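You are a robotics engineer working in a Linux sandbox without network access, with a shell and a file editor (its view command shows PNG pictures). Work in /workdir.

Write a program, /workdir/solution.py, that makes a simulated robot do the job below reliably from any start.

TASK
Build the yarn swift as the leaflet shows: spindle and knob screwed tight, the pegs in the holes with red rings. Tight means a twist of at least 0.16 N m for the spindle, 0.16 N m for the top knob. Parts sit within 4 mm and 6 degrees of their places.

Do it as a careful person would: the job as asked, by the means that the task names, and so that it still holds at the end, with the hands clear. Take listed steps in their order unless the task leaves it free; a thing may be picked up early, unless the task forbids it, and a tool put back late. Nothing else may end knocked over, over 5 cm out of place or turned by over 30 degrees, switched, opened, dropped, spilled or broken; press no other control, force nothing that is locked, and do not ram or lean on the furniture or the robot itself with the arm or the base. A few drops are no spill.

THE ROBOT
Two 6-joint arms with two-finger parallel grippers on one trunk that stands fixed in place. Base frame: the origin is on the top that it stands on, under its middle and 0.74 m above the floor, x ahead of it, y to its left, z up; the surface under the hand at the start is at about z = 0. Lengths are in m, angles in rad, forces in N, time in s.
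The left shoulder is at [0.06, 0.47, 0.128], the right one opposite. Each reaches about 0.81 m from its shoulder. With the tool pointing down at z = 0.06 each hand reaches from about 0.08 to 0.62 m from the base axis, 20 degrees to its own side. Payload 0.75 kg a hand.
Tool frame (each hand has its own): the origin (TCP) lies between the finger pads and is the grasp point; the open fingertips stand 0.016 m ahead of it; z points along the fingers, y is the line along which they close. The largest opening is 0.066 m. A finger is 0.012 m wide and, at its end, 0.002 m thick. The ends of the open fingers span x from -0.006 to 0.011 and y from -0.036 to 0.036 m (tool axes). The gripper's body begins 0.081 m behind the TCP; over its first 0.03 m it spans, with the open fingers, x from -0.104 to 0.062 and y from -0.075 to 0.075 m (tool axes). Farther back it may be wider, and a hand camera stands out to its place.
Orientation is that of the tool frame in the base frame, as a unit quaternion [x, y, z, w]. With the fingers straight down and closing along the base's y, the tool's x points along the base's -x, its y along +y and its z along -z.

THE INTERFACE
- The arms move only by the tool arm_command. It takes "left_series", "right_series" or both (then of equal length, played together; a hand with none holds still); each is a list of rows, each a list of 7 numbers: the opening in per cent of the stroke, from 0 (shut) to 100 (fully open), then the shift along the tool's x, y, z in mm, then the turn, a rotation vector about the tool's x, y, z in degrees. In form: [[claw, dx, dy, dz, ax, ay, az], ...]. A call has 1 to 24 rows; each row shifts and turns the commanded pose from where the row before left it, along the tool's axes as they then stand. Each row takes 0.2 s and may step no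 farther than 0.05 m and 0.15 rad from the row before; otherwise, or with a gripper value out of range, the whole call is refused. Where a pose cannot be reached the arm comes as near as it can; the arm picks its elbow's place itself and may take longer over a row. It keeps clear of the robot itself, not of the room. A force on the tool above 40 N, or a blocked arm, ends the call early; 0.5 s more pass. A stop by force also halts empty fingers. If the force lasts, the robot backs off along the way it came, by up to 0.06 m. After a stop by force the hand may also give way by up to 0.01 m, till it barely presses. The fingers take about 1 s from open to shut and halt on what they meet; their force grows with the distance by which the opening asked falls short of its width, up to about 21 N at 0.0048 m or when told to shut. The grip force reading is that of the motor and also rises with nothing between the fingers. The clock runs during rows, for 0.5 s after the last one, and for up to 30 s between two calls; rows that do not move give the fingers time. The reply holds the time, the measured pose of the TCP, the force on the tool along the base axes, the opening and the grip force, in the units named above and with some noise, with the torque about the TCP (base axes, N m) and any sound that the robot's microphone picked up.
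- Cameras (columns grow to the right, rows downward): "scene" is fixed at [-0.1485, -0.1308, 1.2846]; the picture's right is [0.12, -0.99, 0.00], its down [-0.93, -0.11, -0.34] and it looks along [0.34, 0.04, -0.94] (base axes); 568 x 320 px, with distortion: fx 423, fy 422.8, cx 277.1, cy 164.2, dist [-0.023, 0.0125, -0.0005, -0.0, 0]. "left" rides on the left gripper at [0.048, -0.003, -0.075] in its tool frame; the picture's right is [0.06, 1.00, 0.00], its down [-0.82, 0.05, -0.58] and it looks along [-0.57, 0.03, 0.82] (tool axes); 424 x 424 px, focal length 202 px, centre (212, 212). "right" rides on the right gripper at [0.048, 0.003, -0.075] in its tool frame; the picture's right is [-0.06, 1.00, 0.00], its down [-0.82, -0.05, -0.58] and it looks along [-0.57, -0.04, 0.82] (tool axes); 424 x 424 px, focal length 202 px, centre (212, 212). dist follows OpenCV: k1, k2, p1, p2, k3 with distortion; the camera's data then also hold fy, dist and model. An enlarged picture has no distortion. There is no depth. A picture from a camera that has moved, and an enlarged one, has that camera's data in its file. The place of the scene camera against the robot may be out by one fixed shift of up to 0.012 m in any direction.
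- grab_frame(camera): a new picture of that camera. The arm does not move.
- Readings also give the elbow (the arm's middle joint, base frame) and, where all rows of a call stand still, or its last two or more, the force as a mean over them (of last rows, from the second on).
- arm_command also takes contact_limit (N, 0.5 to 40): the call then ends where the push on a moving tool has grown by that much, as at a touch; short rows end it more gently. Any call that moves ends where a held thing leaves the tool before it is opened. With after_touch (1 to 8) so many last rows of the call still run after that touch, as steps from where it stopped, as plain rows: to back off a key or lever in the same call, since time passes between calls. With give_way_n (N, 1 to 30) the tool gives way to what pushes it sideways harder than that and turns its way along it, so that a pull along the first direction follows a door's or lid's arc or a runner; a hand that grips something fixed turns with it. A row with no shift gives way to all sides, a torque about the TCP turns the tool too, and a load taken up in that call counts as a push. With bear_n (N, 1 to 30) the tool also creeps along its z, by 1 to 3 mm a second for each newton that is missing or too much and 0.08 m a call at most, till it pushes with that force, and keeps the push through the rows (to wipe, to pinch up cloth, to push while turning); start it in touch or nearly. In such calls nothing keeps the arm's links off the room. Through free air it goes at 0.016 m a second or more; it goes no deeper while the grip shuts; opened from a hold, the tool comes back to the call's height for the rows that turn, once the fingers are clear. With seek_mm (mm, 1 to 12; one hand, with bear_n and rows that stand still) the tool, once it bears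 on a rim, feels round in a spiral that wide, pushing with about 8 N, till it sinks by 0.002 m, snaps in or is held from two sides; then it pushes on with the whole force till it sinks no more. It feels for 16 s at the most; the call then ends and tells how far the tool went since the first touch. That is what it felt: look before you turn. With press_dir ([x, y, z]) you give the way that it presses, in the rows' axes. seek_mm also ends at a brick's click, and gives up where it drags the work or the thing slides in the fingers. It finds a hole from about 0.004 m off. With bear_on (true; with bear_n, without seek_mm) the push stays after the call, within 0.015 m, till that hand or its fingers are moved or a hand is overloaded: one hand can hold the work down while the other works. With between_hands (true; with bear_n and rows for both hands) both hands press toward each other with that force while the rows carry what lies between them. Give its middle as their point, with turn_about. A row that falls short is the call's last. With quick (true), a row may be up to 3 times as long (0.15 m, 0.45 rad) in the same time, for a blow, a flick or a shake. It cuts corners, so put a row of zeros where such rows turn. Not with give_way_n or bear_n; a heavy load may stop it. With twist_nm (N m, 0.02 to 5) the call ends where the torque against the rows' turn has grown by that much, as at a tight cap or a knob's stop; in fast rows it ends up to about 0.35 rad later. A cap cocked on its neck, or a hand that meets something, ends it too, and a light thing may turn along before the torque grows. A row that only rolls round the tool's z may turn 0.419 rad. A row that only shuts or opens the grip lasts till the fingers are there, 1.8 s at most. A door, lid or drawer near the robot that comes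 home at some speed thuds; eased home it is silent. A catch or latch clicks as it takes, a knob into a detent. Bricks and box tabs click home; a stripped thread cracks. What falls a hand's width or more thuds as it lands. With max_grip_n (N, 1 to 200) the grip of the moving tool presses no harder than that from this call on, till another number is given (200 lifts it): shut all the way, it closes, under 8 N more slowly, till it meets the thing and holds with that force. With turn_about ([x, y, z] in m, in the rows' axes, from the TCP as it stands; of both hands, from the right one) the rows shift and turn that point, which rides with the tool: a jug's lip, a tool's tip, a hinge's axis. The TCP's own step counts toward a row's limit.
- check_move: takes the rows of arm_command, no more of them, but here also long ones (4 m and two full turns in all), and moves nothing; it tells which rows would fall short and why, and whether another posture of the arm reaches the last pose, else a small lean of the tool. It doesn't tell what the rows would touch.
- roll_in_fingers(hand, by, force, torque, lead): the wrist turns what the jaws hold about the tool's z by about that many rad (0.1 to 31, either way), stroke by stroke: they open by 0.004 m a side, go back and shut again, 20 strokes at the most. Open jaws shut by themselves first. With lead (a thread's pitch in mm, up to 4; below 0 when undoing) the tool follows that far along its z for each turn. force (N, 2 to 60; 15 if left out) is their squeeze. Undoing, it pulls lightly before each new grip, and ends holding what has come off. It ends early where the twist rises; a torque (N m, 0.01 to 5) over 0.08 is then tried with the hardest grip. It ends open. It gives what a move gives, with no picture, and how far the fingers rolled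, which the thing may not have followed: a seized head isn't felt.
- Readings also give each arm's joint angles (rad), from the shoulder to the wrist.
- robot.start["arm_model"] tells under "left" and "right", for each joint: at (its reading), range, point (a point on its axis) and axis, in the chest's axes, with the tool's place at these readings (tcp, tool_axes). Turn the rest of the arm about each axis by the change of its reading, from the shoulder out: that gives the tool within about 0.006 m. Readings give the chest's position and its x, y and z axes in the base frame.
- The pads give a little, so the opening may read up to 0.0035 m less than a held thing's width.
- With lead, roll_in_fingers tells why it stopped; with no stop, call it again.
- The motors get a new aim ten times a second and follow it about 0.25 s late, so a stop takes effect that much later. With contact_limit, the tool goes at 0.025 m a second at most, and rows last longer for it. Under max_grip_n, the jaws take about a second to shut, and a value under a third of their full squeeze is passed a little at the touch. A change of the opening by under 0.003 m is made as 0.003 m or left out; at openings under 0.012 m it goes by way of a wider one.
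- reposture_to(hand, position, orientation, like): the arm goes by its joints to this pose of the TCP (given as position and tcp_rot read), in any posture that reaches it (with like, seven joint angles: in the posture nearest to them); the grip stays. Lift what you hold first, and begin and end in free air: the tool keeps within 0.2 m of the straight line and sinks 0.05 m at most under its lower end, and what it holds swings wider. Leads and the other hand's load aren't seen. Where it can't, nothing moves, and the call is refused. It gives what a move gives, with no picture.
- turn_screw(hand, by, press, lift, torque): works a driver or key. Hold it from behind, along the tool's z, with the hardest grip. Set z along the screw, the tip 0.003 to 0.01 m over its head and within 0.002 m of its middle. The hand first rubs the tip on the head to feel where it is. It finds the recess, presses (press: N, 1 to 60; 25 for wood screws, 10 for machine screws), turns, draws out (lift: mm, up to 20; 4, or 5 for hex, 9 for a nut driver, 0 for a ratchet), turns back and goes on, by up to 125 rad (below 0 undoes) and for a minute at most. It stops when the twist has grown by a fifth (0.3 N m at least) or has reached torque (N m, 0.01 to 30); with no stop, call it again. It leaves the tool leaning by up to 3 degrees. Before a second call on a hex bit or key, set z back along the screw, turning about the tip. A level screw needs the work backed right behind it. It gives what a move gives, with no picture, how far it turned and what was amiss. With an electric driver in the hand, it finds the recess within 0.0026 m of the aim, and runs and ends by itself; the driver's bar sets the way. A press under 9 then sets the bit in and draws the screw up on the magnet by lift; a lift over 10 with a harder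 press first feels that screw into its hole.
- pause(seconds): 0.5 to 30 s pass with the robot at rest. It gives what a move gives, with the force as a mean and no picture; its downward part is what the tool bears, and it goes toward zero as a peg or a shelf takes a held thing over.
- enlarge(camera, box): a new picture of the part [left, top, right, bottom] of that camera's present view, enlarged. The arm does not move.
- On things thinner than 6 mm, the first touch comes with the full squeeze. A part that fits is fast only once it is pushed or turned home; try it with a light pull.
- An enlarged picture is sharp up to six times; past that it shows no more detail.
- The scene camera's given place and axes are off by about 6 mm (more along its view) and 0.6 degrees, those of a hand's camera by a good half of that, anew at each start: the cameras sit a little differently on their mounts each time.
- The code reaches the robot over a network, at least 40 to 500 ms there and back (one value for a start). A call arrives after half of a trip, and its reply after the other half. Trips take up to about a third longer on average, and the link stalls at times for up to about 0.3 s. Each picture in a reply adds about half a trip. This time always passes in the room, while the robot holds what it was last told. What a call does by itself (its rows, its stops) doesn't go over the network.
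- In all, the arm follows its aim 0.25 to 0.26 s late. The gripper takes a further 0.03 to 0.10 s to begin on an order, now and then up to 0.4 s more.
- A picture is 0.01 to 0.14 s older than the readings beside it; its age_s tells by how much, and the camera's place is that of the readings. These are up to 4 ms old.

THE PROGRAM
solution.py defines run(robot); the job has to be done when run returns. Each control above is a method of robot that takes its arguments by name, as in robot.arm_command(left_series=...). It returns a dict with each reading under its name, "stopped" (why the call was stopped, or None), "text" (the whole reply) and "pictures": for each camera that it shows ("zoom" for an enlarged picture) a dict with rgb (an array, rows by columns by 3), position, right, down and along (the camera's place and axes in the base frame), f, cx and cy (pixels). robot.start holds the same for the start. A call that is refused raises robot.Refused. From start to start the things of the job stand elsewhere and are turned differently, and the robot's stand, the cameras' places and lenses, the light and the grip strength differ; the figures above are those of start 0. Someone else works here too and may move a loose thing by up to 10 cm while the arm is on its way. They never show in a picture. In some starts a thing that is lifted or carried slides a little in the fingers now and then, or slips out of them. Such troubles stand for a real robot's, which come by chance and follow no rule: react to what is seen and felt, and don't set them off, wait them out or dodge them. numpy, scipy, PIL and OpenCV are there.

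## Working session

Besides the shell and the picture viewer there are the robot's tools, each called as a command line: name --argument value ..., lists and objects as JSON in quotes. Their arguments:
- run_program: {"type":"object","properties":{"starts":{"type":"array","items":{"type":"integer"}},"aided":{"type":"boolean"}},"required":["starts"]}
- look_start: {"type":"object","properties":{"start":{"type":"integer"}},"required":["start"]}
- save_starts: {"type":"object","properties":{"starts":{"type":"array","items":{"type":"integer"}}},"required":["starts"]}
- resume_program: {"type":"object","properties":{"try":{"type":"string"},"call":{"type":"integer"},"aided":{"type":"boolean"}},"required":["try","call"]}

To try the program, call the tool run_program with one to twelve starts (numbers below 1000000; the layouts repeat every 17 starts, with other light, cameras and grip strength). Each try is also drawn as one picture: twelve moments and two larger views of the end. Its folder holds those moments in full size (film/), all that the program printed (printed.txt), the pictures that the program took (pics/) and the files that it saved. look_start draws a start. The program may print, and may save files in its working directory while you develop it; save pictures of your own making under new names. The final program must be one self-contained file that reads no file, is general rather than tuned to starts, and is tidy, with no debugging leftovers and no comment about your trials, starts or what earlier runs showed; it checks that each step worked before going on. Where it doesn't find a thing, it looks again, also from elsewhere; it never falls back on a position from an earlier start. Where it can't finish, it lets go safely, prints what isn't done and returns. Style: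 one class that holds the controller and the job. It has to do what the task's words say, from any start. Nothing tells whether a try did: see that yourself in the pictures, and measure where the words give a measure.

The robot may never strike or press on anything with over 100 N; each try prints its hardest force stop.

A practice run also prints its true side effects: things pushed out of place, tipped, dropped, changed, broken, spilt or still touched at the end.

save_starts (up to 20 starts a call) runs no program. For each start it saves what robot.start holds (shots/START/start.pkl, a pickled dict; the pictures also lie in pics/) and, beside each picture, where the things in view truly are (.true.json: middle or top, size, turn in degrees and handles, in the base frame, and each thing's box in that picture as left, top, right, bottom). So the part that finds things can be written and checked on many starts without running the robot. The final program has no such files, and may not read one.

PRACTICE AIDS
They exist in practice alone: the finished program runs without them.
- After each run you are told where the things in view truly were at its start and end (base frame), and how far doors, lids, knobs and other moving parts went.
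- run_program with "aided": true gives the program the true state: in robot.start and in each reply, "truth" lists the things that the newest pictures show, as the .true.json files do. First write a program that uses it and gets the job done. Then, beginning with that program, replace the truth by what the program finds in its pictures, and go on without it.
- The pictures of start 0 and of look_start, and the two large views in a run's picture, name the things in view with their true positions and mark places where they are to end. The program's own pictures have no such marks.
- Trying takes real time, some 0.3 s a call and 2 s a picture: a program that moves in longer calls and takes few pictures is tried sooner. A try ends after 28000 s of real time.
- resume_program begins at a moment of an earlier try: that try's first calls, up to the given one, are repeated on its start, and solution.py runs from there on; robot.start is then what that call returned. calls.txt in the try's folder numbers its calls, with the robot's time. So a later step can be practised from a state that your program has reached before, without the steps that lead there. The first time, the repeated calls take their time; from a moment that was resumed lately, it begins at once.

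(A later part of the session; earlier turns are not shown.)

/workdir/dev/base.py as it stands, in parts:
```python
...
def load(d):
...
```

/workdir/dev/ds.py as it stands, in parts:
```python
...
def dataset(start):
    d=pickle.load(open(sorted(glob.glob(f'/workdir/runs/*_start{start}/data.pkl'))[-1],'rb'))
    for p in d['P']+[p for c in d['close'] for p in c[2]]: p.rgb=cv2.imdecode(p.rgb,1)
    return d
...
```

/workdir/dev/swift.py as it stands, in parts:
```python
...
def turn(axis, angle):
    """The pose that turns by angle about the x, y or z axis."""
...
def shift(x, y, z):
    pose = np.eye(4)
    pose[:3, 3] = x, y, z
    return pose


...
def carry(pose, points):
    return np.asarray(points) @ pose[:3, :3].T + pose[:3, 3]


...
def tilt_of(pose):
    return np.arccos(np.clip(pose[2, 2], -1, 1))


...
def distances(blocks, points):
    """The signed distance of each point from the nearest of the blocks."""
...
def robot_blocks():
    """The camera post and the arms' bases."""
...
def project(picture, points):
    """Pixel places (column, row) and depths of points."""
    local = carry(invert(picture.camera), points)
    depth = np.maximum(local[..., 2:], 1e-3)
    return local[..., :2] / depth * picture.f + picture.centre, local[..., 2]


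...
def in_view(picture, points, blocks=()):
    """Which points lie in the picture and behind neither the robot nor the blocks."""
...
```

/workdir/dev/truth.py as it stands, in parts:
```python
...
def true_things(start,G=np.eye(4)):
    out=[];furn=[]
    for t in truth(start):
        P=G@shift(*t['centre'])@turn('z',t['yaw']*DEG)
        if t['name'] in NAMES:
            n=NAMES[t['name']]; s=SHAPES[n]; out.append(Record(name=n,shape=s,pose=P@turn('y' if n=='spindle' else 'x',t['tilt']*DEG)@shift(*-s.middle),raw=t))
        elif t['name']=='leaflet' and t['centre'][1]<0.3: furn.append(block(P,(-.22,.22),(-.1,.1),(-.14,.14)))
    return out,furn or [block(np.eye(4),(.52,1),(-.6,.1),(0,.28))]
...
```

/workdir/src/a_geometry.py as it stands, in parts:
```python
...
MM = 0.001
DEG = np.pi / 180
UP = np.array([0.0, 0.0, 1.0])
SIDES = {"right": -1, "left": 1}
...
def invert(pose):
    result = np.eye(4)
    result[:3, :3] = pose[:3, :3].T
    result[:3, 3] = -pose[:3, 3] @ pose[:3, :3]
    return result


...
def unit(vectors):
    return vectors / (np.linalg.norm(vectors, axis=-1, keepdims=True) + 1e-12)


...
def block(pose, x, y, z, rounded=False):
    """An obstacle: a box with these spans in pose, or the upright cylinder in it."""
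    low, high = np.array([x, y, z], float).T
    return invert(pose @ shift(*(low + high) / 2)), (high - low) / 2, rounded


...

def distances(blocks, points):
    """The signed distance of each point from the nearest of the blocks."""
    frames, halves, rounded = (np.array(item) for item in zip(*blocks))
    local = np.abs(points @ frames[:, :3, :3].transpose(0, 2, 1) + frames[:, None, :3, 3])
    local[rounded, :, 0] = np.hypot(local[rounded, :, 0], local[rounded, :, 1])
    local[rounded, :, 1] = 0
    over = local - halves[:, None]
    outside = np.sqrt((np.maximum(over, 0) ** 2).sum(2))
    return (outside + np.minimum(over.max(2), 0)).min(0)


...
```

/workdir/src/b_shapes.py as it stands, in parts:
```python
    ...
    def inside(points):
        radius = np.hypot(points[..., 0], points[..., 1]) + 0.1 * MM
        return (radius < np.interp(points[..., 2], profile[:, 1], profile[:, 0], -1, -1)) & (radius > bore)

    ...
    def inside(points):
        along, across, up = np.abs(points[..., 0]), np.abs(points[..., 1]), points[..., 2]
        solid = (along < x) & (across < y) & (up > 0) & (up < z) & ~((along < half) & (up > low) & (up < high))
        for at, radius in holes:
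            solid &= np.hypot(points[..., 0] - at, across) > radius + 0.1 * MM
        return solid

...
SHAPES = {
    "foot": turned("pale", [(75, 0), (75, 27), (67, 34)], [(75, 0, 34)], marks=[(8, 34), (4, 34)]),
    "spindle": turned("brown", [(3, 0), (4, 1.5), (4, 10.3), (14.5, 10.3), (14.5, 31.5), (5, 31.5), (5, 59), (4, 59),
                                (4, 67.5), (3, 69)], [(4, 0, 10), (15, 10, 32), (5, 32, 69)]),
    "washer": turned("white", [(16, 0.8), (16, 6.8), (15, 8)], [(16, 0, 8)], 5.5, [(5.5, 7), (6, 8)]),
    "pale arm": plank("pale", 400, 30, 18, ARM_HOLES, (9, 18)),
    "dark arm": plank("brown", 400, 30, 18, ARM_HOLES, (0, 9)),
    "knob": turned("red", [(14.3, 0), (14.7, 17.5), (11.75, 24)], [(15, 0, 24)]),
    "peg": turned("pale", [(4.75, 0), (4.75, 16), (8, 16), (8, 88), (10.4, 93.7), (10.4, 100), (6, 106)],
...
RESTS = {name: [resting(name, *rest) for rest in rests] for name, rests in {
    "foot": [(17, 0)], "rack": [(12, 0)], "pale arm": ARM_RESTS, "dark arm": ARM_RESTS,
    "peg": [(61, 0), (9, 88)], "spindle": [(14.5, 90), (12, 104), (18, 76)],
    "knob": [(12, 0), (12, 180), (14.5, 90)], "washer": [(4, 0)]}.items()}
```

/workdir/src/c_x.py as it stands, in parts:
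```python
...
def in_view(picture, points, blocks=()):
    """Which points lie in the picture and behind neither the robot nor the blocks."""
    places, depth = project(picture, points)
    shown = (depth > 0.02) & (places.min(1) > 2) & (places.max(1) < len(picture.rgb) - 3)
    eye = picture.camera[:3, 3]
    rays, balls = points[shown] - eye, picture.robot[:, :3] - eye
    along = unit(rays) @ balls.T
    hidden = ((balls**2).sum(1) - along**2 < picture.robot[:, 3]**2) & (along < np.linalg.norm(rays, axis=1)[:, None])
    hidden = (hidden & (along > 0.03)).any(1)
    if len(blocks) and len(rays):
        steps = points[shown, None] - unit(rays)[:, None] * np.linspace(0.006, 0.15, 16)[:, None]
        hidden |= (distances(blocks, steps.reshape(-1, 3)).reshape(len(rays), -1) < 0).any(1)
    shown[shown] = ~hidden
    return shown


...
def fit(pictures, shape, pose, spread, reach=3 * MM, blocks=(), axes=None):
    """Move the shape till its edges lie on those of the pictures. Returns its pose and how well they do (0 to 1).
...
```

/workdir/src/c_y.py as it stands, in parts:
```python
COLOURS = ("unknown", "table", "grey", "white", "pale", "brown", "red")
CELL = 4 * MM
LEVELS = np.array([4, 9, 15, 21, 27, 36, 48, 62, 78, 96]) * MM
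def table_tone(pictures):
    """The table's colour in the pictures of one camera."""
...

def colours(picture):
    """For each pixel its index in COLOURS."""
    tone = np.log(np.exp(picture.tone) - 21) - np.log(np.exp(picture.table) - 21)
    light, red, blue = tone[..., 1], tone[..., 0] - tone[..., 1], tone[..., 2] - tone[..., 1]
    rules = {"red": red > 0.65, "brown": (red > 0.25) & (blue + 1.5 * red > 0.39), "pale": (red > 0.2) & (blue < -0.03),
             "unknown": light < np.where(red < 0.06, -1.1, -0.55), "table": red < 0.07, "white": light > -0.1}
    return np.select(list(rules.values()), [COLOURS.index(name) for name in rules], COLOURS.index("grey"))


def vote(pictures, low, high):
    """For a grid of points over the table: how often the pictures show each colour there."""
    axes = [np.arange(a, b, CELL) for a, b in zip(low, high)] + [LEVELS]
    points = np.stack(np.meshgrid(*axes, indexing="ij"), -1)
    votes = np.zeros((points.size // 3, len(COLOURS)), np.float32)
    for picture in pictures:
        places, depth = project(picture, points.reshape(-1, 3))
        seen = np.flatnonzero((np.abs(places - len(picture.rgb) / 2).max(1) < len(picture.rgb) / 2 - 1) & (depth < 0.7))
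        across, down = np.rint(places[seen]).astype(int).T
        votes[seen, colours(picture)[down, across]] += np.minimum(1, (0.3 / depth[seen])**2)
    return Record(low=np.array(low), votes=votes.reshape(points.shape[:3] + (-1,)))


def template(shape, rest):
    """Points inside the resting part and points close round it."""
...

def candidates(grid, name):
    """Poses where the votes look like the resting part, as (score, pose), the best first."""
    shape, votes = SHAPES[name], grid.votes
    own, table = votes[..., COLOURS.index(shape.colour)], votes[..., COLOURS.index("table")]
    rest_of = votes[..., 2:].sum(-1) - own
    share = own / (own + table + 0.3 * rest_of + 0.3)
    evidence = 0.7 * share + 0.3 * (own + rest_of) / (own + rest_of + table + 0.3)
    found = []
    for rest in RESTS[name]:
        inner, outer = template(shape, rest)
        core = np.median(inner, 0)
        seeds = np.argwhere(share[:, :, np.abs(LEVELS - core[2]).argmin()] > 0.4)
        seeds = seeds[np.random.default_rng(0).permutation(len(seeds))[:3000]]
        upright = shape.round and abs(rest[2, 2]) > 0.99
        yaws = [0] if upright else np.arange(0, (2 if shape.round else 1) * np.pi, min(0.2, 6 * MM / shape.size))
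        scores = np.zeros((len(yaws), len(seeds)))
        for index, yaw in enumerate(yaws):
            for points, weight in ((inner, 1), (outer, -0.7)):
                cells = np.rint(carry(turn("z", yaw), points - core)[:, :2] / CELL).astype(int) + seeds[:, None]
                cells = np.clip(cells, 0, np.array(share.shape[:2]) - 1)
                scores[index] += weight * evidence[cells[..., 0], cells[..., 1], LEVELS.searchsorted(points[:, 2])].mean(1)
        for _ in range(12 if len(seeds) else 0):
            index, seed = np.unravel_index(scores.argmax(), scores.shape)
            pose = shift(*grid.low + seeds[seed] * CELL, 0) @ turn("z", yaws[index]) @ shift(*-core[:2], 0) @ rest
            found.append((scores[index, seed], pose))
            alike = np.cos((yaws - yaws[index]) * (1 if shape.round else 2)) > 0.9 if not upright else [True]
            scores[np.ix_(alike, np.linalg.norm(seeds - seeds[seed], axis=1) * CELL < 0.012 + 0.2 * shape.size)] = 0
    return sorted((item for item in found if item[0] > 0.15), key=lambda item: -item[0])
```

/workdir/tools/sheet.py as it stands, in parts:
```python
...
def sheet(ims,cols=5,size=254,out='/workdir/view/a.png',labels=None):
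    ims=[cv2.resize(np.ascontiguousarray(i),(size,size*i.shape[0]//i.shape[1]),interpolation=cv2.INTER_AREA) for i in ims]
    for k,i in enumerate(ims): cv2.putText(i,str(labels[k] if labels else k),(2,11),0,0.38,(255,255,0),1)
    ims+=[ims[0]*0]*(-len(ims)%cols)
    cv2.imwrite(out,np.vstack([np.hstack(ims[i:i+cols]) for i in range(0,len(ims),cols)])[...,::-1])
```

View /workdir/view/a.png

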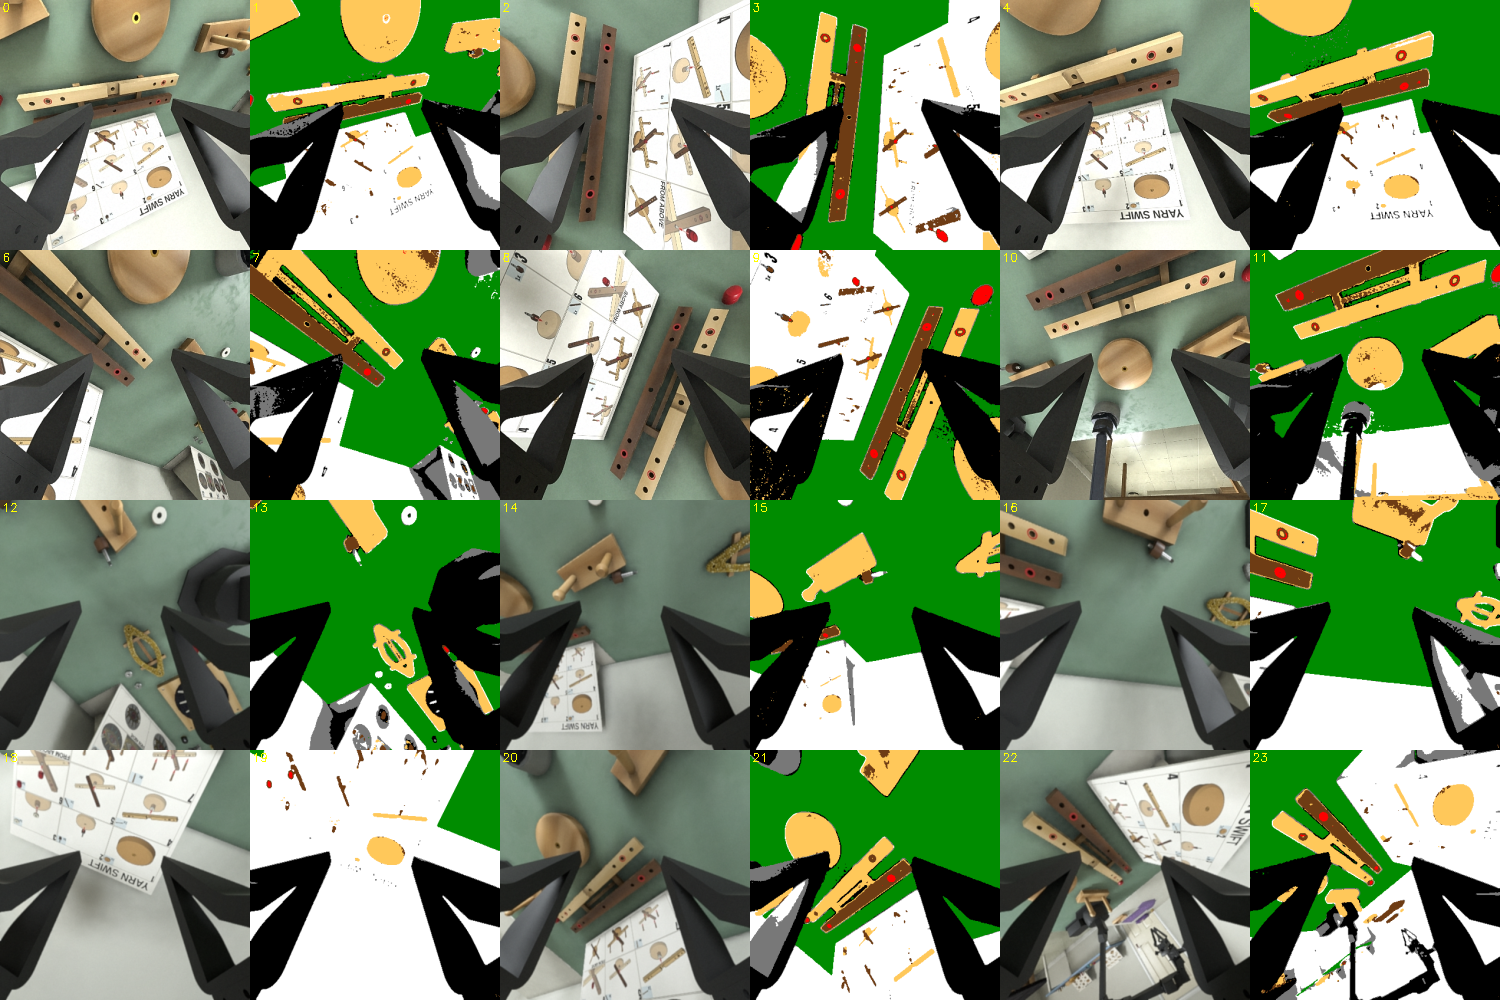

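```bash
cd /workdir; python - <<'E'
s=open('src/c_y.py').read()
a=s.index('def candidates')
s=s[:a]+'''def candidates(grid, name, taken):
    """Poses outside the blocks taken where the votes look like the resting part, as (score, pose), the best first."""
    shape, votes = SHAPES[name], grid.votes
    own, table = votes[..., COLOURS.index(shape.colour)], votes[..., COLOURS.index("table")]
    solid = votes[..., 2:].sum(-1)
    share = own / (own + table + 0.3 * (solid - own) + 0.3)
    body = 0.7 * share + 0.3 * solid / (solid + table + 0.3)

    def look_up(volume, points, cells, yaws):
        spun = (points[:, 0] + 1j * points[:, 1]) * np.exp(1j * yaws)[..., None] / CELL
        x, y = (np.clip(np.rint(part).astype(np.int32) + cells[..., k, None], 0, volume.shape[k] - 1)
                for k, part in enumerate((spun.real, spun.imag)))
        return volume[x, y, LEVELS.searchsorted(points[:, 2])]

    found = []
    for rest in RESTS[name]:
        inner, outer = template(shape, rest)
        core = np.median(inner, 0) if shape.round else carry(rest, shape.middle)
        inner, outer = (points - core * (1, 1, 0) for points in (inner, outer))
        seeds = np.argwhere(share[:, :, np.abs(LEVELS - core[2]).argmin()] > 0.3).astype(np.int32)
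        seeds = seeds[distances(taken, np.c_[grid.low + seeds * CELL, np.full(len(seeds), core[2])]) > 3 * MM]
        period = 2 * np.pi if shape.round else np.pi
        yaws = np.arange(0, period, min(0.2, 7 * MM / shape.size))[:1 if shape.round and abs(rest[2, 2]) > 0.99 else None]
        rough = np.array([look_up(body, inner[:16], seeds, yaw).mean(1) - 0.5 * look_up(share, outer[:8], seeds, yaw).mean(1)
                          for yaw in yaws])
        turns, places = np.unravel_index(np.argsort(-rough, None)[:4000], rough.shape)
        cells, yaws = seeds[places], yaws[turns]
        round_it = np.sort(look_up(share, outer, cells, yaws), 1)
        scores = look_up(body, inner, cells, yaws).mean(1) - 0.4 * (round_it.mean(1) + round_it[:, 90:].mean(1))
        for _ in range(6):
            if len(scores) and scores.max() > 0.05:
                best = scores.argmax()
                pose = shift(*grid.low + cells[best] * CELL, 0) @ turn("z", yaws[best]) @ shift(*-core[:2], 0) @ rest
                found.append((scores[best], pose))
                near = np.linalg.norm(cells - cells[best], axis=1) * CELL < 0.012 + 0.3 * shape.size
                scores[near & (np.cos((yaws - yaws[best]) * 2 * np.pi / period) > 0.85)] = 0
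    return sorted(found, key=lambda item: -item[0])


def colour_share(pictures, shape, pose, blocks):
    """How much of the part, where it should be seen, has its colour and not the table's."""
    points = np.random.default_rng(0).uniform(shape.skin.min(0), shape.skin.max(0), (300, 3))
    points = carry(pose, points[shape.inside(points)])
    counts = np.zeros(len(COLOURS))
    for picture in pictures:
        across, down = np.rint(project(picture, points[in_view(picture, points, blocks)])[0]).astype(int).T
        counts += np.bincount(colours(picture.tone[down, across], picture.table), minlength=len(COLOURS))
    own, table = counts[COLOURS.index(shape.colour)], counts[COLOURS.index("table")]
    return own / (own + table + 0.4 * (counts[2:].sum() - own) + 1)


def best_views(pictures, shape, pose, blocks, count=5):
    points = carry(pose, shape.skin[::1 + len(shape.skin) // 24] * 0.9 + shape.middle * 0.1)
    worth = [in_view(item, points, blocks).mean() * item.f / np.linalg.norm(points.mean(0) - item.camera[:3, 3])
             for item in pictures]
    return [pictures[index] for index in np.argsort(worth)[::-1][:count] if worth[index] > 0]


def polish(pictures, shape, pose, blocks, scatter, tries):
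    """The best of several fits of a resting part that start up to about scatter from pose."""
    random = np.random.default_rng(0)
    spread = [0.01, 0.01, 0.003, 0.08, 0.08, 0.1]
    best = fit(pictures, shape, pose, spread, blocks=blocks)
    for _ in range(tries):
        step = random.normal(size=3) * scatter * (shape.skin.max(0) / shape.skin.max() if not shape.round else 1)
        start = shift(*best[0][:3, :3] @ step * (1, 1, 0.3)) @ best[0]
        best = max(best, fit(pictures, shape, start, spread, blocks=blocks), key=lambda item: item[1])
    return best


def find(pictures, name, guesses, blocks):
    """Try the guessed poses of a part. Returns (grade, pose) for each place where it may be, the best first."""
    shape, graded = SHAPES[name], []
    for pose in guesses:
        views = best_views(pictures, shape, pose, blocks)
        pose, quality = polish(views, shape, pose, blocks, 0, 0)
        graded.append((quality * colour_share(views, shape, pose, blocks), pose, views))
    found = []
    for grade, pose, views in sorted(graded, key=lambda item: -item[0])[:8]:
        if grade > 0.2:
            pose, quality = polish(views, shape, pose, blocks, 0.002 + 0.04 * shape.size, 4)
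            found.append((quality * colour_share(views, shape, pose, blocks), pose))
    return sorted(found, key=lambda item: -item[0])
'''
s=s.replace('''def colours(picture):
    """For each pixel its index in COLOURS."""
    tone = np.log(np.exp(picture.tone) - 21) - np.log(np.exp(picture.table) - 21)''','''def colours(tone, table):
    """For each pixel its index in COLOURS."""
    tone = np.log(np.exp(tone) - 21) - np.log(np.exp(table) - 21)''').replace("colours(picture)[down, across]","colours(picture.tone, picture.table)[down, across]")
s=s.replace('''"brown": (red > 0.25) & (blue + 1.5 * red > 0.39),''','''"brown": (red > 0.25) & (blue + 1.5 * red > 0.4 + 0.15 * np.maximum(light + 0.4, 0)),
            ''')
open('src/c_y.py','w').write(s)
E
cat > /tmp/t6.py <<'E'
from dev.ds import *
import time
ref=pickle.load(open('dev/ref.pkl','rb'))
for st in map(int,sys.argv[1:]):
    d=dataset(st); P=[tone(p) for p in d['P']]
    for h in SIDES:
        tt=table_tone([p for p in P if p.hand==h])
        for p in P:
            if p.hand==h: p.table=tt
    t=time.time(); g=vote(P,(-.02,-.68),(.66,.48)); line=f'{st}'; T=[]; _,F=true_things(st,d['G'])
    for n in RESTS:
        t=time.time(); bl=robot_blocks()+F[:0]+[b for u in T for b in u.shape.blocks(u.pose)]; C=candidates(g,n,bl); s=SHAPES[n]; R=[r[1] for r in ref[st] if r[0]==n]; t1=time.time()-t
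        G=[c[1] for c in C[:14]]
        if n=='peg': G=[u.pose@shift(x,0,.008) for u in T if u.name=='rack' for x in(-.05,.05)]+G[:6]
        C=find(P,n,G,bl); got=[];bad=[]
        for q,p in C:
            if all(np.linalg.norm(carry(p,s.middle)-carry(o,s.middle))>.03+.2*s.size for _,o in got+bad): (got if len(got)<{'peg':4,'rack':2}.get(n,1) else bad).append((q,p))
        T+=[Record(name=n,shape=s,pose=p) for q,p in got]
        line+=f' | {n} {t1:.0f}+{time.time()-t-t1:.0f}s '+' '.join('%.2f/%.0f'%(q,1000*min(np.linalg.norm(carry(p,s.middle)-carry(r,s.middle)) for r in R))+('' if tilt_of(p)<.05 else '/t%.0f'%(tilt_of(p)/DEG)) for q,p in got)+''.join(' x%.2f'%b[0] for b in bad[:1])
    print(line,flush=True)
E
(tools/py /tmp/t6.py 18 19 21 22 24 26 > /tmp/o1.txt 2>&1 &  sleep 1; tools/py /tmp/t6.py 27 28 30 32 33 31 > /tmp/o2.txt 2>&1; wait); cat /tmp/o1.txt /tmp/o2.txt
```

```text
18 | foot 0+3s 0.46/0 | rack 0+5s 0.80/1 0.61/0 x0.33 | pale arm 2+20s 0.59/1/t179 | dark arm 1+16s 0.60/0/t3 x0.33 | peg 0+11s 0.62/0 0.60/0 0.59/0 0.50/332/t90 x0.48 | spindle 0+12s 0.51/1/t89 | knob 0+10s 0.64/3/t175 | washer 0+10s 0.66/1/t3 x0.43
19 | foot 0+2s 0.61/0 | rack 0+4s 0.76/0 0.71/1 | pale arm 3+22s 0.63/0/t28 x0.35 | dark arm 1+22s 0.73/0 | peg 0+12s 0.73/0 0.71/0 0.65/1 0.62/0 x0.50 | spindle 0+11s 0.60/1/t89 | knob 0+12s 0.71/3/t173 | washer 0+9s 0.71/0 x0.37
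21 | foot 0+3s 0.54/1 | rack 0+5s 0.75/0 0.67/1 x0.31 | pale arm 2+22s 0.66/1 | dark arm 2+17s 0.61/1 x0.31 | peg 0+9s 0.69/0 0.68/0 0.68/1 0.59/1 x0.43 | spindle 0+9s 0.54/0/t89 | knob 0+9s 0.56/4/t116 | washer 0+5s 0.34/72/t45 x0.26
22 | foot 0+2s 0.57/0 | rack 0+4s 0.81/0 0.75/0 x0.45 | pale arm 1+14s 0.72/0 | dark arm 1+13s 0.70/0 | peg 0+6s 0.68/0 0.68/0 0.66/1 0.64/0 x0.54 | spindle 0+12s 0.58/1/t89 | knob 0+7s 0.59/5/t162 | washer 0+5s 0.67/2/t6 x0.41
24 | foot 0+2s 0.56/0 | rack 0+3s 0.78/1 0.74/0 | pale arm 1+15s 0.54/1 x0.26 | dark arm 1+18s 0.59/0 x0.27 | peg 0+10s 0.75/1 0.60/0 0.60/0 0.47/312/t93 x0.44 | spindle 0+20s 0.52/0/t90 | knob 0+15s 0.60/0 | washer 0+8s 0.74/0/t3 x0.41
26 | foot 0+3s 0.55/0 | rack 0+4s 0.65/0/t3 | pale arm 3+24s 0.72/0 x0.33 | dark arm 1+23s 0.70/0 x0.33 | peg 0+9s 0.64/1 0.64/0 0.52/273/t92 0.30/61/t84 | spindle 0+20s 0.52/0/t90 | knob 0+13s 0.71/3/t176 | washer 0+10s 0.56/1/t4 x0.33
27 | foot 0+3s 0.58/0 | rack 0+4s 0.71/0 0.71/0 | pale arm 3+18s 0.70/0 x0.32 | dark arm 1+17s 0.68/0 | peg 0+9s 0.70/0 0.69/0 0.65/0 0.62/119/t82 x0.59 | spindle 0+14s 0.60/6/t90 | knob 0+10s 0.60/3/t100 | washer 0+9s 0.75/0/t9 x0.30
28 | foot 0+2s 0.57/0 | rack 0+4s 0.80/1 0.70/0 x0.42 | pale arm 2+25s 0.69/0 | dark arm 2+20s 0.71/0 | peg 0+11s 0.64/0 0.63/0 0.63/0 0.62/0 x0.35 | spindle 0+21s 0.52/1/t88 | knob 0+14s 0.65/0/t4 | washer 0+7s 0.70/0/t26 x0.35
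30 | foot 0+2s 0.55/0 | rack 0+6s 0.74/0 0.67/0 x0.52 | pale arm 2+21s 0.66/0 | dark arm 2+20s 0.67/0 | peg 0+8s 0.69/0 0.67/1 0.65/1 0.57/1 x0.55 | spindle 0+12s 0.52/1/t76 | knob 0+8s 0.58/1/t171 x0.49 | washer 0+5s 0.67/0 x0.39
32 | foot 0+2s 0.58/0 | rack 0+4s 0.76/0 0.59/454 x0.45 | pale arm 1+12s 0.67/1 | dark arm 1+13s 0.71/0 x0.36 | peg 0+7s 0.65/1 0.64/0 0.50/448/t98 0.47/330/t85 x0.45 | spindle 0+8s 0.46/1/t90 | knob 0+8s 0.56/1/t153 x0.45 | washer 0+6s 0.62/1/t4 x0.42
33 | foot 0+2s 0.56/0 | rack 0+5s 0.79/0 0.72/0 x0.43 | pale arm 1+16s 0.59/1 | dark arm 1+19s 0.60/0 | peg 0+13s 0.66/0 0.61/139/t83 0.60/0 0.60/0 x0.57 | spindle 0+17s 0.49/0/t89 | knob 0+11s 0.60/6/t171 | washer 0+9s 0.69/1/t5 x0.37
31 | foot 0+2s 0.49/1 | rack 0+6s 0.71/0 0.70/0 x0.25 | pale arm 2+20s 0.54/1/t178 | dark arm 1+24s 0.42/1/t29 x0.29 | peg 0+12s 0.60/0 0.57/0 0.56/1 0.56/1 x0.52 | spindle 0+17s 0.49/26/t91 | knob 0+12s 0.54/2/t171 | washer 0+9s 0.66/1/t7 x0.41
```

```bash
cd /workdir; python - <<'E'
s=open('src/c_y.py').read()
a=s.index('def polish')
s=s[:a]+'''def grade(pictures, shape, pose, blocks, tries=0, sway=0.03):
    """Fit a resting part from pose and from places close by. Returns its pose and how well it shows (0 to 1)."""
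    random = np.random.default_rng(0)
    spread = [0.01, 0.01, 0.003, sway, sway, 0.1]
    best, quality = fit(pictures, shape, pose, spread, blocks=blocks)
    for _ in range(tries):
        step = best[:3, :3] @ (random.normal(size=3) * (2 * MM + 0.025 * np.ptp(shape.skin, axis=0)))
        other = fit(pictures, shape, shift(*step * (1, 1, 0.3)) @ best, spread, blocks=blocks)
        if other[1] > quality + 0.02:
            best, quality = other
    return best, quality * colour_share(pictures, shape, best, blocks)


def find(pictures, name, guesses, blocks):
    """The pose, near one of the guessed ones, in which the pictures show the part best, and its grade."""
    shape, best = SHAPES[name], (None, 0.0)
    for index, pose in enumerate(guesses):
        views = best_views(pictures, shape, pose, blocks)
        pose, score = grade(views, shape, pose, blocks)
        if score > best[1] - 0.1 and 0.15 < score < CLEAR:
            pose, score = grade(views, shape, pose, blocks, 4, 0.1)
        if score > best[1] + 0.04:
            best = pose, score
        if best[1] > CLEAR - 0.01 * index:
            break
    return best


def leaflets(points):
    """Blocks for the tall flat things among the points, reaching away from the robot."""
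    points = points[(points[:, 2] > 0.035) & (points[:, 2] < 0.45) & (points[:, 0] > 0.2) & (points[:, 0] < 0.85)]
    random, blocks = np.random.default_rng(0), []
    while len(points) > 40 and len(blocks) < 3:
        a, b, c = points[random.integers(len(points), size=(3, 600))]
        normals = unit(np.cross(b - a, c - a))
        close = (np.abs(points @ normals.T - (a * normals).sum(1)) < 3 * MM) * (np.abs(normals[:, 2]) < 0.85)
        close = close[:, (close.sum(0) * (np.abs(normals).sum(1) > 0.5)).argmax()]
        if close.sum() < 40:
            break
        middle = np.median(points[close], 0)
        normal = np.linalg.svd(points[close] - points[close].mean(0), full_matrices=False)[2][2]
        normal *= np.sign(normal[:2] @ -middle[:2])
        side = unit(np.cross(UP, normal))
        frame = shift(*points[close].mean(0))
        frame[:3, :3] = np.transpose([side, np.cross(normal, side), normal])
        low, high = np.quantile(carry(invert(frame), points[close]), (0.004, 0.996), axis=0)
        blocks.append(block(frame, (low[0] - 0.04, high[0] + 0.04), (-0.5, high[1] + 0.04), (-0.2, 0.003)))
        points = points[distances(blocks, points) > 0.015]
    return blocks
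'''
s=s.replace('CELL = 4 * MM','CLEAR = 0.56  # the grade of a part that is plainly seen\nCELL = 4 * MM')
s=s.replace("    for rest in RESTS[name]:\n        inner","    for rank, rest in enumerate(RESTS[name]):\n        inner").replace("found.append((scores[best], pose))","found.append((scores[best] - 0.15 * (rank > 0), pose))")
s=s.replace("    return sorted(found, key=lambda item: -item[0])\n\n\ndef colour_share","    return [pose for _, pose in sorted(found, key=lambda item: -item[0])]\n\n\ndef colour_share").replace("resting part, as (score, pose), the best","resting part, the best")
open('src/c_y.py','w').write(s)
s=open('src/c_x.py').read()
s=s.replace('''        hidden |= (distances(blocks, steps.reshape(-1, 3)).reshape(len(rays), -1) < 0).any(1)
''','''        middle = steps.mean(0)
        near = all_distances(blocks, middle).min(1) < np.linalg.norm(steps - middle, axis=2).max()
        if near.any():
            gaps = distances(list(itertools.compress(blocks, near)), steps.reshape(-1, 3))
            hidden |= (gaps.reshape(len(rays), -1) < 0).any(1)
''')
open('src/c_x.py','w').write(s)
s=open('src/a_geometry.py').read()
s=s.replace('''def distances(blocks, points):
    """The signed distance of each point from the nearest of the blocks."""''','''def all_distances(blocks, points):
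    """For each block the signed distance of each point from it."""''').replace('''    return (outside + np.minimum(over.max(2), 0)).min(0)
''','''    return outside + np.minimum(over.max(2), 0)


def distances(blocks, points):
    return all_distances(blocks, points).min(0)
''')
open('src/a_geometry.py','w').write(s)
s=open('src/b_shapes.py').read()
s=s.replace('(11.75, 24)], [(15, 0, 24)])','(11.75, 24)], [(15, 0, 24)], marks=[(4.3, 0)])')
open('src/b_shapes.py','w').write(s)
E
cat > /tmp/t6.py <<'E'
from dev.ds import *
import time
ref=pickle.load(open('dev/ref.pkl','rb'))
for st in map(int,sys.argv[1:]):
    d=dataset(st); P=[tone(p) for p in d['P']]
    for h in SIDES:
        tt=table_tone([p for p in P if p.hand==h])
        for p in P:
            if p.hand==h: p.table=tt
    t0=time.time(); g=vote(P,(-.02,-.68),(.66,.48)); line=f'{st}'; T=[]; F=leaflets(d['X'])
    for f in F: c=invert(f[0]); line+=f' [{carry(c,[0,f[1][1],f[1][2]])} w{2*f[1][0]:.2f} t{tilt_of(c)/DEG:.0f}]'
    for n in ['foot','rack','rack','pale arm','dark arm','peg','peg','peg','peg','spindle','knob','washer']:
        bl=robot_blocks()+F+[b for u in T for b in u.shape.blocks(u.pose)]; s=SHAPES[n]; R=[r[1] for r in ref[st] if r[0]==n]
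        if n=='peg': G=[[u.pose@shift(x,0,.008) for u in T if u.name=='rack' for x in(-.05,.05)][sum(u.name=='peg' for u in T)]]
        else: G=candidates(g,n,bl)[:20]
        p,q=find(P,n,G,bl)
        if p is None: line+=f' | {n} NONE'; continue
        T+=[Record(name=n,shape=s,pose=p)]
        line+=f' | {n[:4]} '+'%.2f/%.0f'%(q,1000*min(np.linalg.norm(carry(p,s.middle)-carry(r,s.middle)) for r in R))+('' if tilt_of(p)<.05 else '/t%.0f'%(tilt_of(p)/DEG))
    print(line,'%.0fs'%(time.time()-t0),flush=True)
E
(tools/py /tmp/t6.py 18 19 21 22 24 26 > /tmp/o1.txt 2>&1 &  sleep 1; tools/py /tmp/t6.py 27 28 30 32 33 31 > /tmp/o2.txt 2>&1; wait); cat /tmp/o1.txt /tmp/o2.txt
```

```text
18 [[ 0.7  -0.16  0.3 ] w0.48 t60] | foot 0.46/0 | rack 0.80/1 | rack 0.61/0 | pale 0.56/0 | dark 0.60/0 | peg 0.48/1 | peg 0.62/0 | peg 0.60/0 | peg 0.59/0 | spin 0.51/1/t89 | knob 0.58/2/t8 | wash 0.66/1 13s
19 [[ 0.72 -0.15  0.3 ] w0.48 t60] | foot 0.61/0 | rack 0.72/1 | rack 0.76/0 | pale 0.48/5/t167 | dark 0.73/0 | peg 0.61/0 | peg 0.65/1 | peg 0.71/0 | peg 0.73/0 | spin 0.60/1/t89 | knob 0.62/1 | wash 0.61/0 17s
21 [[ 0.61 -0.15  0.3 ] w0.47 t60] | foot 0.54/1 | rack 0.75/0 | rack 0.67/1 | pale 0.66/1 | dark 0.61/0 | peg 0.68/0 | peg 0.69/0 | peg 0.57/0 | peg 0.68/0 | spin 0.54/0/t89 | knob 0.53/3/t94 | wash 0.22/358/t20 20s
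22 [[ 0.71 -0.14  0.3 ] w0.48 t60] | foot 0.56/0 | rack 0.81/0 | rack 0.75/0 | pale 0.71/0 | dark 0.70/0 | peg 0.68/0 | peg 0.66/1 | peg 0.64/0 | peg 0.66/0 | spin 0.57/1/t89 | knob 0.56/0 | wash 0.67/1 12s
24 [[ 0.67 -0.1   0.29] w0.48 t59] | foot 0.56/0 | rack 0.78/1 | rack 0.74/0 | pale 0.52/1 | dark 0.59/0 | peg 0.60/0 | peg 0.75/1 | peg 0.60/0 | peg 0.44/1 | spin 0.52/0/t91 | knob 0.59/0 | wash 0.75/0 16s
26 [[ 0.62 -0.18  0.29] w0.44 t59] | foot 0.55/0 | rack 0.65/0/t3 | rack 0.69/0 | pale 0.72/0 | dark 0.69/0 | peg 0.63/0 | peg 0.61/0 | peg 0.60/0 | peg 0.57/2 | spin 0.52/0/t90 | knob 0.63/2 | wash 0.55/1/t4 16s
27 [[ 0.62 -0.05  0.3 ] w0.47 t60] | foot 0.58/0 | rack 0.71/0 | rack 0.71/0 | pale 0.70/0 | dark 0.68/0 | peg 0.58/0 | peg 0.65/0 | peg 0.69/0 | peg 0.68/0 | spin 0.55/6/t90 | knob 0.56/2/t6 | wash 0.74/0/t3 14s
28 [[ 0.72 -0.05  0.3 ] w0.47 t60] | foot 0.57/0 | rack 0.70/0 | rack 0.80/1 | pale 0.69/0 | dark 0.72/0 | peg 0.62/0 | peg 0.62/0 | peg 0.63/0 | peg 0.64/0 | spin 0.52/1/t88 | knob 0.64/0 | wash 0.65/1/t3 10s
30 [[ 0.71 -0.24  0.3 ] w0.45 t60] | foot 0.55/0 | rack 0.67/0 | rack 0.74/0 | pale 0.66/0 | dark 0.67/0 | peg 0.57/1 | peg 0.66/1 | peg 0.64/0 | peg 0.69/0 | spin 0.53/2/t74 | knob 0.56/2/t7 | wash 0.67/0 10s
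32 [[ 0.71 -0.24  0.3 ] w0.46 t60] | foot 0.58/0 | rack 0.59/454 | rack 0.76/0 | pale 0.67/1 | dark 0.71/0 | peg 0.39/1 | peg 0.44/4 | peg 0.65/1 | peg 0.64/0 | spin 0.46/0/t89 | knob 0.50/2 | wash 0.62/1 14s
33 [[ 0.66 -0.11  0.3 ] w0.47 t60] | foot 0.56/0 | rack 0.79/0 | rack 0.72/0 | pale 0.59/1 | dark 0.60/0 | peg 0.60/0 | peg 0.57/0 | peg 0.60/0 | peg 0.66/0 | spin 0.50/0/t89 | knob 0.58/0 | wash 0.69/0 11s
31 [[ 0.66 -0.1   0.29] w0.48 t60] | foot 0.48/1 | rack 0.70/0 | rack 0.71/0 | pale 0.53/1 | dark 0.40/8 | peg 0.60/0 | peg 0.56/1 | peg 0.56/1 | peg 0.57/0 | spin 0.49/26/t91 | knob 0.48/2/t10 | wash 0.66/0 41s
```

```bash
cd /workdir; for r in 013 016 017; do echo "=== $r"; cat runs/${r}_start0/solution.py; cut -c1-210 runs/${r}_start0/out.txt | head -42; done
```

```text
=== 013
import sys; sys.path.insert(0,'/workdir/dev')
from base import *
def run(robot):
    b,out,st=resumed(robot)
    F=np.array([0.2328,-0.1526,0.034]); h='right'
    def see(): b.look('left',F+[0,0,0.02],0.03)
    b.grip(h,70); b.move(h,tr(0,0,0.04)@b.cmd[h])
    def at(q7,z):
        T=down([F[0],F[1],z],0); q=ik(h,T); q[5]=q7; return fk(h,q)
    b.absolute(h,at(b.q(h)[5],0.13)); st('abs',h)
    def roll(a,n,**k):
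        b.last=b.r.arm_command(right_series=[[b.claw[h],0,0,0,0,0,float(np.degrees(a/n))]]*n,**k); b.cmd[h]=b.cmd[h]@pose(rz(a),[0,0,0])
    roll(-2.6-b.q(h)[5],14)
    b.land(h,at(-2.6,0.085),out=out); b.go(h,at(-2.6,0.059),0.005); st('down',h); b.look(h,F+[0,0,0.03],0.04); see()
    for i in range(6):
        b.grip(h,0); st('grip',h)
        b.last=b.r.arm_command(right_series=[[0,0,0,0,0,0,20]]*15,bear_n=6,twist_nm=0.12); st('stroke',h); see()
        if b.last['stopped']: break
        b.grip(h,65); roll(-np.radians(300),13); st('back',h)
    b.still(h,3); st('still',h)
    for i in range(4):
        b.last=b.r.arm_command(right_series=[[0,0,0,0,0,0,1]]*2,bear_n=10); st('inch',h)
    see()
abs t 199.8 [ 233.4 -155.7  119.5] q7 2.22 0.0459 0.2 [0.2, 1.8, -1.3] [0.07, -0.02, -0.07] []
land [(1.9, 2.1), (0.5, 0.1)] [-0.4 -0.3 -0.1]
down t 210.3 [ 232.7 -152.    60. ] q7 -2.59 0.0459 0.1 [-0.8, 0.2, 1.6] [-0.06, 0.02, 0.01] []
grip t 213.1 [ 232.7 -152.6   58.5] q7 -2.59 0.0288 20.6 [-0.2, -2.6, 3.3] [0.04, -0.06, -0.01] []
stroke t 218.6 [ 233.7 -153.3   57.5] q7 2.63 0.0288 21.2 [-1.0, -4.1, 7.3] [0.05, -0.05, 0.06] []
back t 224.0 [ 232.2 -153.1   54.1] q7 -2.59 0.0429 0.0 [0.1, 0.2, 0.3] [-0.07, 0.03, -0.04] []
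grip t 225.5 [ 231.8 -153.1   54.1] q7 -2.6 0.0288 21.3 [-0.8, -1.3, 0.5] [0.06, 0.0, 0.02] []
stroke t 230.2 [ 233.7 -154.2   52.7] q7 2.63 0.0288 20.6 [-0.2, -1.8, 6.2] [0.04, -0.11, 0.08] []
back t 235.7 [ 232.6 -153.3   51.5] q7 -2.59 0.0429 0.0 [-0.4, 0.7, 0.9] [-0.04, -0.01, -0.02] []
grip t 237.0 [ 231.9 -153.3   51.6] q7 -2.6 0.0288 20.7 [0.9, 0.7, 0.6] [0.05, 0.04, 0.01] []
stroke t 239.8 [ 232.9 -150.5   51.4] q7 -0.98 0.0288 21.1 [0.1, -0.7, 2.2] [0.07, -0.09, -0.05] ['stopped in row 6 (right hand): the torque grew by the amount asked; the commanded pose is now the measured one'
still t 242.0 [ 232.9 -150.5   51.4] q7 -0.98 0.0288 20.9 [-0.4, 0.2, -0.6] [0.0, -0.11, -0.03] []
inch t 243.3 [ 233.1 -150.4   51.2] q7 -0.95 0.0288 21.0 [-3.5, -6.3, 17.0] [-0.41, 0.22, 0.13] []
inch t 244.6 [ 233.1 -150.3   51.3] q7 -0.92 0.0288 21.2 [-1.1, -1.8, 9.3] [-0.32, 0.25, 0.07] []
inch t 245.9 [ 233.2 -150.3   51.3] q7 -0.88 0.0288 21.1 [-2.0, -2.2, 11.6] [-0.38, 0.35, 0.13] []
inch t 247.2 [ 233.3 -150.3   51.3] q7 -0.85 0.0288 20.9 [-0.3, -2.2, 10.4] [-0.39, 0.3, 0.14] []
=== 016
import sys; sys.path.insert(0,'/workdir/dev')
from base import *
def run(robot):
    b,out,st=resumed(robot)
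    F=np.array([0.2310,-0.1510,0.034]); h='right'
    def see(): b.look('left',F+[0,0,0.0],0.09)
    b.grip(h,70); b.move(h,tr(0,0,0.05)@b.cmd[h])
    def at(q7,z):
        T=down([F[0],F[1],z],0); q=ik(h,T); q[5]=q7; return fk(h,q)
    b.absolute(h,at(b.q(h)[5],0.13)); st('abs',h)
    def roll(a,n,dz=0,**k):
        b.last=b.r.arm_command(right_series=[[b.claw[h],0,0,dz*1000/n,0,0,float(np.degrees(a/n))]]*n,**k); b.cmd[h]=b.cmd[h]@pose(rz(a),[0,0,dz])
    q0=np.radians(52-210); roll(q0-b.q(h)[5],14)
    b.land(h,at(q0,0.085),tol=0.001,out=out); b.go(h,at(q0,0.063),0.005); st('down',h)
    def inch(a,n):
        for i in range(n):
            b.last=b.r.arm_command(right_series=[[b.claw[h],0,0,0,0,0,a/2]]*2); print('%.1f %.2f %.0f %.1f %.1f'%(np.degrees(b.q(h)[5]),b.last['right_ft_torque'][2],b.last['right_force'][2],b.last['right_finger_gap']*1000,b.T(h)[2,3]*1000),*extra(b.last),file=out,end=' | ')
        print(file=out)
    b.grip(h,0); st('grip',h); roll(0,2,0.006); st('press',h); see()
    inch(10,30); see(); st('end',h)
abs t 476.6 [ 228.6 -154.9  116.2] q7 0.9 0.0462 0.2 [-0.5, 1.0, -2.1] [0.06, -0.04, -0.04] []
land [(2.2, 2.0), (1.3, 0.3), (1.7, -0.1), (1.4, -1.1), (0.6, 1.5), (0.9, -0.4)] [0.1 0.9 0.4]
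down t 496.1 [ 229.9 -151.1   64.2] q7 -2.76 0.0462 0.1 [1.0, -0.2, 1.2] [-0.06, -0.01, 0.0] []
grip t 497.6 [ 230.4 -151.6   63.4] q7 -2.76 0.0282 21.1 [0.6, 0.6, 5.4] [-0.05, 0.06, 0.02] []
press t 498.9 [ 230.5 -151.4   62.9] q7 -2.75 0.0282 21.1 [-1.8, -6.3, 15.6] [-0.18, 0.11, 0.04] []
-148.4 0.10 16 28.2 62.1 | -138.5 0.10 10 28.2 62.0 | -128.4 0.08 11 28.2 62.0 | -118.6 0.05 11 28.2 61.9 | -108.3 0.02 11 28.2 61.9 | -98.6 0.07 12 28.2 61.6 | -88.6 0.09 12 28.2 61.6 | -78.3 0.07 8 28.2 61.5 
end t 539.5 [ 225.1 -142.5   58.7] q7 2.47 0.0 16.5 [3.6, 3.7, 3.3] [-0.18, 0.07, 0.11] []
=== 017
import sys; sys.path.insert(0,'/workdir/dev')
from base import *
import re
def run(robot):
    b=Bot(robot); out=open('out.txt','w',1); np.set_printoptions(precision=3,suppress=True,linewidth=200)
    h='right'; b.move('left',down([0.3,0.4,0.28],0))
    def probe(tag,A,B,full=False):
        c=b.cmd[h]; Ts=[A]+[pose(A[:3,:3],A[:3,3]+(B-A[:3,3])*t) for t in np.arange(1,24)/23]
        rows=b.rows(h,Ts); b.cmd[h]=c
        r=robot.check_move(right_series=rows); t=[x for x in r['text'].split('\n')]
        if full: print({k:v for k,v in r.items() if k!='text'},r['text'],file=out)
        m=re.search(r'[Rr]ows? (\d+)',r['text']); 
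        print(tag,Ts[int(m.group(1))-1][:3,3] if m else None,r['text'][:160].replace('\n',' / '),file=out)
    P=np.array
    probe('box to post z.05',down([0.23,0,0.05],180-25),P([0.0,0,0.05]),True)
    for z in (0.02,0.12,0.25,0.35):
        probe('cam to post from front z%g'%z,down([0.23,0,z],0),P([0.0,0,z]))
        probe('box to post from right z%g'%z,down([0.0,-0.25,z],90),P([0.0,-0.02,z]))
        probe('rail to post from right z%g'%z,down([0.0,-0.25,z],0),P([0.0,-0.02,z]))
    for z in (0.02,0.12):
        probe('cam to own base z%g'%z,down([0.33,-0.47,z],0),P([0.1,-0.47,z]))
        probe('rail to own base z%g'%z,down([0.33,-0.47,z],90),P([0.1,-0.47,z]))
    probe('table',down([0.3,-0.2,0.03],0),P([0.3,-0.2,-0.016]))
    b.move('left',down([0.28,0.05,0.25],0))
    probe('rail to rail',down([0.28,-0.25,0.25],0),P([0.28,-0.02,0.25]))
    b.move(h,down([0.3,-0.3,0.25],0))
    b.move('left',down([0.28,0.0,0.25],-90,80))
    probe('tip to tip',down([0.28,-0.1,0.25],90,80),P([0.28,0.015,0.25]))
    probe('tip to tip crossed',down([0.28,-0.1,0.25],90,80)@pose(rz(1.57),[0,0,0]),P([0.28,0.038,0.25]))
    b.move('left',down([0.3,0.4,0.28],0))
    b.move(h,down([0.3,-0.2,0.25],140,30)); b.pic(h)
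    b.move('left',down([0.33,0.2,0.25],-120,40)); b.move(h,down([0.3,-0.3,0.1],0)@tr(0,0,-0.1)); b.pic('left')
{'stopped': None, 'right hand would fall short': "row 8, 9, 10, 11, 12, 13, 14, 15, 16, 17, 18, 19, 20, 21, 22, 23, 24 (row 8: the arm would meet the robot's body; short by 0.011 m and 0.0 rad; no clear posture
box to post z.05 [0.16 0.   0.05] right hand would fall short: row 8, 9, 10, 11, 12, 13, 14, 15, 16, 17, 18, 19, 20, 21, 22, 23, 24 (row 8: the arm would meet the robot's body; short by 0.011 m 
cam to post from front z0.02 [0.16 0.   0.02] right hand would fall short: row 8, 9, 10, 11, 12, 13, 14, 15, 16, 17, 18, 19, 20, 21, 22, 23, 24 (row 8: the arm would meet the robot's body; short by 0.009 m 
box to post from right z0.02 [ 0.   -0.25  0.02] right hand would fall short: row 1, 2, 3, 4, 5, 6, 7, 8, 9, 10, 11, 12, 13, 14, 15, 16, 17, 18, 19, 20, 21, 22, 23, 24 (row 1: the arm would meet the robot's bo
rail to post from right z0.02 [ 0.   -0.25  0.02] right hand would fall short: row 1, 2, 3, 4, 5, 6, 7, 8, 9, 10, 11, 12, 13, 14, 15, 16, 17, 18, 19, 20, 21, 22, 23, 24 (row 1: the arm would meet the robot's bo
cam to post from front z0.12 [0.16 0.   0.12] right hand would fall short: row 8, 9, 10, 11, 12, 13, 14, 15, 16, 17, 18, 19, 20, 21, 22, 23, 24 (row 8: the arm would meet the robot's body; short by 0.011 m 
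box to post from right z0.12 [ 0.   -0.25  0.12] right hand would fall short: row 1, 2, 3, 4, 5, 6, 7, 8, 9, 10, 11, 12, 13, 14, 15, 16, 17, 18, 19, 20, 21, 22, 23, 24 (row 1: the arm would meet the robot's bo
rail to post from right z0.12 [ 0.   -0.25  0.12] right hand would fall short: row 1, 2, 3, 4, 5, 6, 7, 8, 9, 10, 11, 12, 13, 14, 15, 16, 17, 18, 19, 20, 21, 22, 23, 24 (row 1: the arm would meet the robot's bo
cam to post from front z0.25 [0.16 0.   0.25] right hand would fall short: row 8, 9, 10, 11, 12, 13, 14, 15, 16, 17, 18, 19, 20, 21, 22, 23, 24 (row 8: the arm would meet the robot's body; short by 0.013 m 
box to post from right z0.25 [ 0.   -0.25  0.25] right hand would fall short: row 1, 2, 3, 4, 5, 6, 7, 8, 9, 10, 11, 12, 13, 14, 15, 16, 17, 18, 19, 20, 21, 22, 23, 24 (row 1: the arm would meet the robot's bo
rail to post from right z0.25 [ 0.   -0.25  0.25] right hand would fall short: row 1, 2, 3, 4, 5, 6, 7, 8, 9, 10, 11, 12, 13, 14, 15, 16, 17, 18, 19, 20, 21, 22, 23, 24 (row 1: the arm would meet the robot's bo
cam to post from front z0.35 [0.23 0.   0.35] right hand would fall short: row 1, 2, 3, 4, 5, 6, 7, 8, 9, 10, 11, 12, 13, 14, 15, 16, 17, 18, 19, 20, 21, 22, 23, 24 (row 1: joint 5 at its end (1 is at the s
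box to post from right z0.35 [ 0.   -0.25  0.35] right hand would fall short: row 1, 2, 3, 4, 5, 6, 7, 8, 9, 10, 11, 12, 13, 14, 15, 16, 17, 18, 19, 20, 21, 22, 23, 24 (row 1: the arm would meet the robot's bo
rail to post from right z0.35 [ 0.   -0.25  0.35] right hand would fall short: row 1, 2, 3, 4, 5, 6, 7, 8, 9, 10, 11, 12, 13, 14, 15, 16, 17, 18, 19, 20, 21, 22, 23, 24 (row 1: the arm would meet the robot's bo
cam to own base z0.02 [ 0.19 -0.47  0.02] right hand would fall short: row 15, 16, 17, 18, 19, 20, 21, 22, 23, 24 (row 15: the arm would meet the robot's body; short by 0.006 m and 0.0 rad; no clear pos
rail to own base z0.02 [ 0.22 -0.47  0.02] right hand would fall short: row 12, 13, 14, 15, 16, 17, 18, 19, 20, 21, 22, 23, 24 (row 12: the arm would meet the robot's body; short by 0.009 m and 0.0 rad; 
cam to own base z0.12 [ 0.12 -0.47  0.12] right hand would fall short: row 22, 23, 24 (row 22: the arm would meet the robot's body; short by 0.007 m and 0.0 rad; no clear posture reaches the last pose f
rail to own base z0.12 [ 0.15 -0.47  0.12] right hand would fall short: row 19, 20, 21, 22, 23, 24 (row 19: the arm would meet the robot's body; short by 0.008 m and 0.0 rad; no clear posture reaches the
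table None every row is in reach
rail to rail [ 0.28 -0.02  0.25] right hand would fall short: row 24 (row 24: the arm would meet the other arm; short by 0.006 m and 0.0 rad; no clear posture reaches the last pose from here; i
tip to tip None every row is in reach
tip to tip crossed None every row is in reach
```

```bash
cd /workdir; cat > /tmp/t2.py <<'E'
from dev.ds import *
ims=[]
for st in (21,19,31):
    d=dataset(st)
    for name,pose,pics in d['close']:
        if name=='washer' and st!=31: ims+=[p.rgb for p in pics]
        if name==('pale arm' if st==19 else 'dark arm'): ims+=[p.rgb for p in pics][:2 if st!=31 else 4]
sheet(ims,4,380)
E
tools/py /tmp/t2.py
```

```text
(no output)
```

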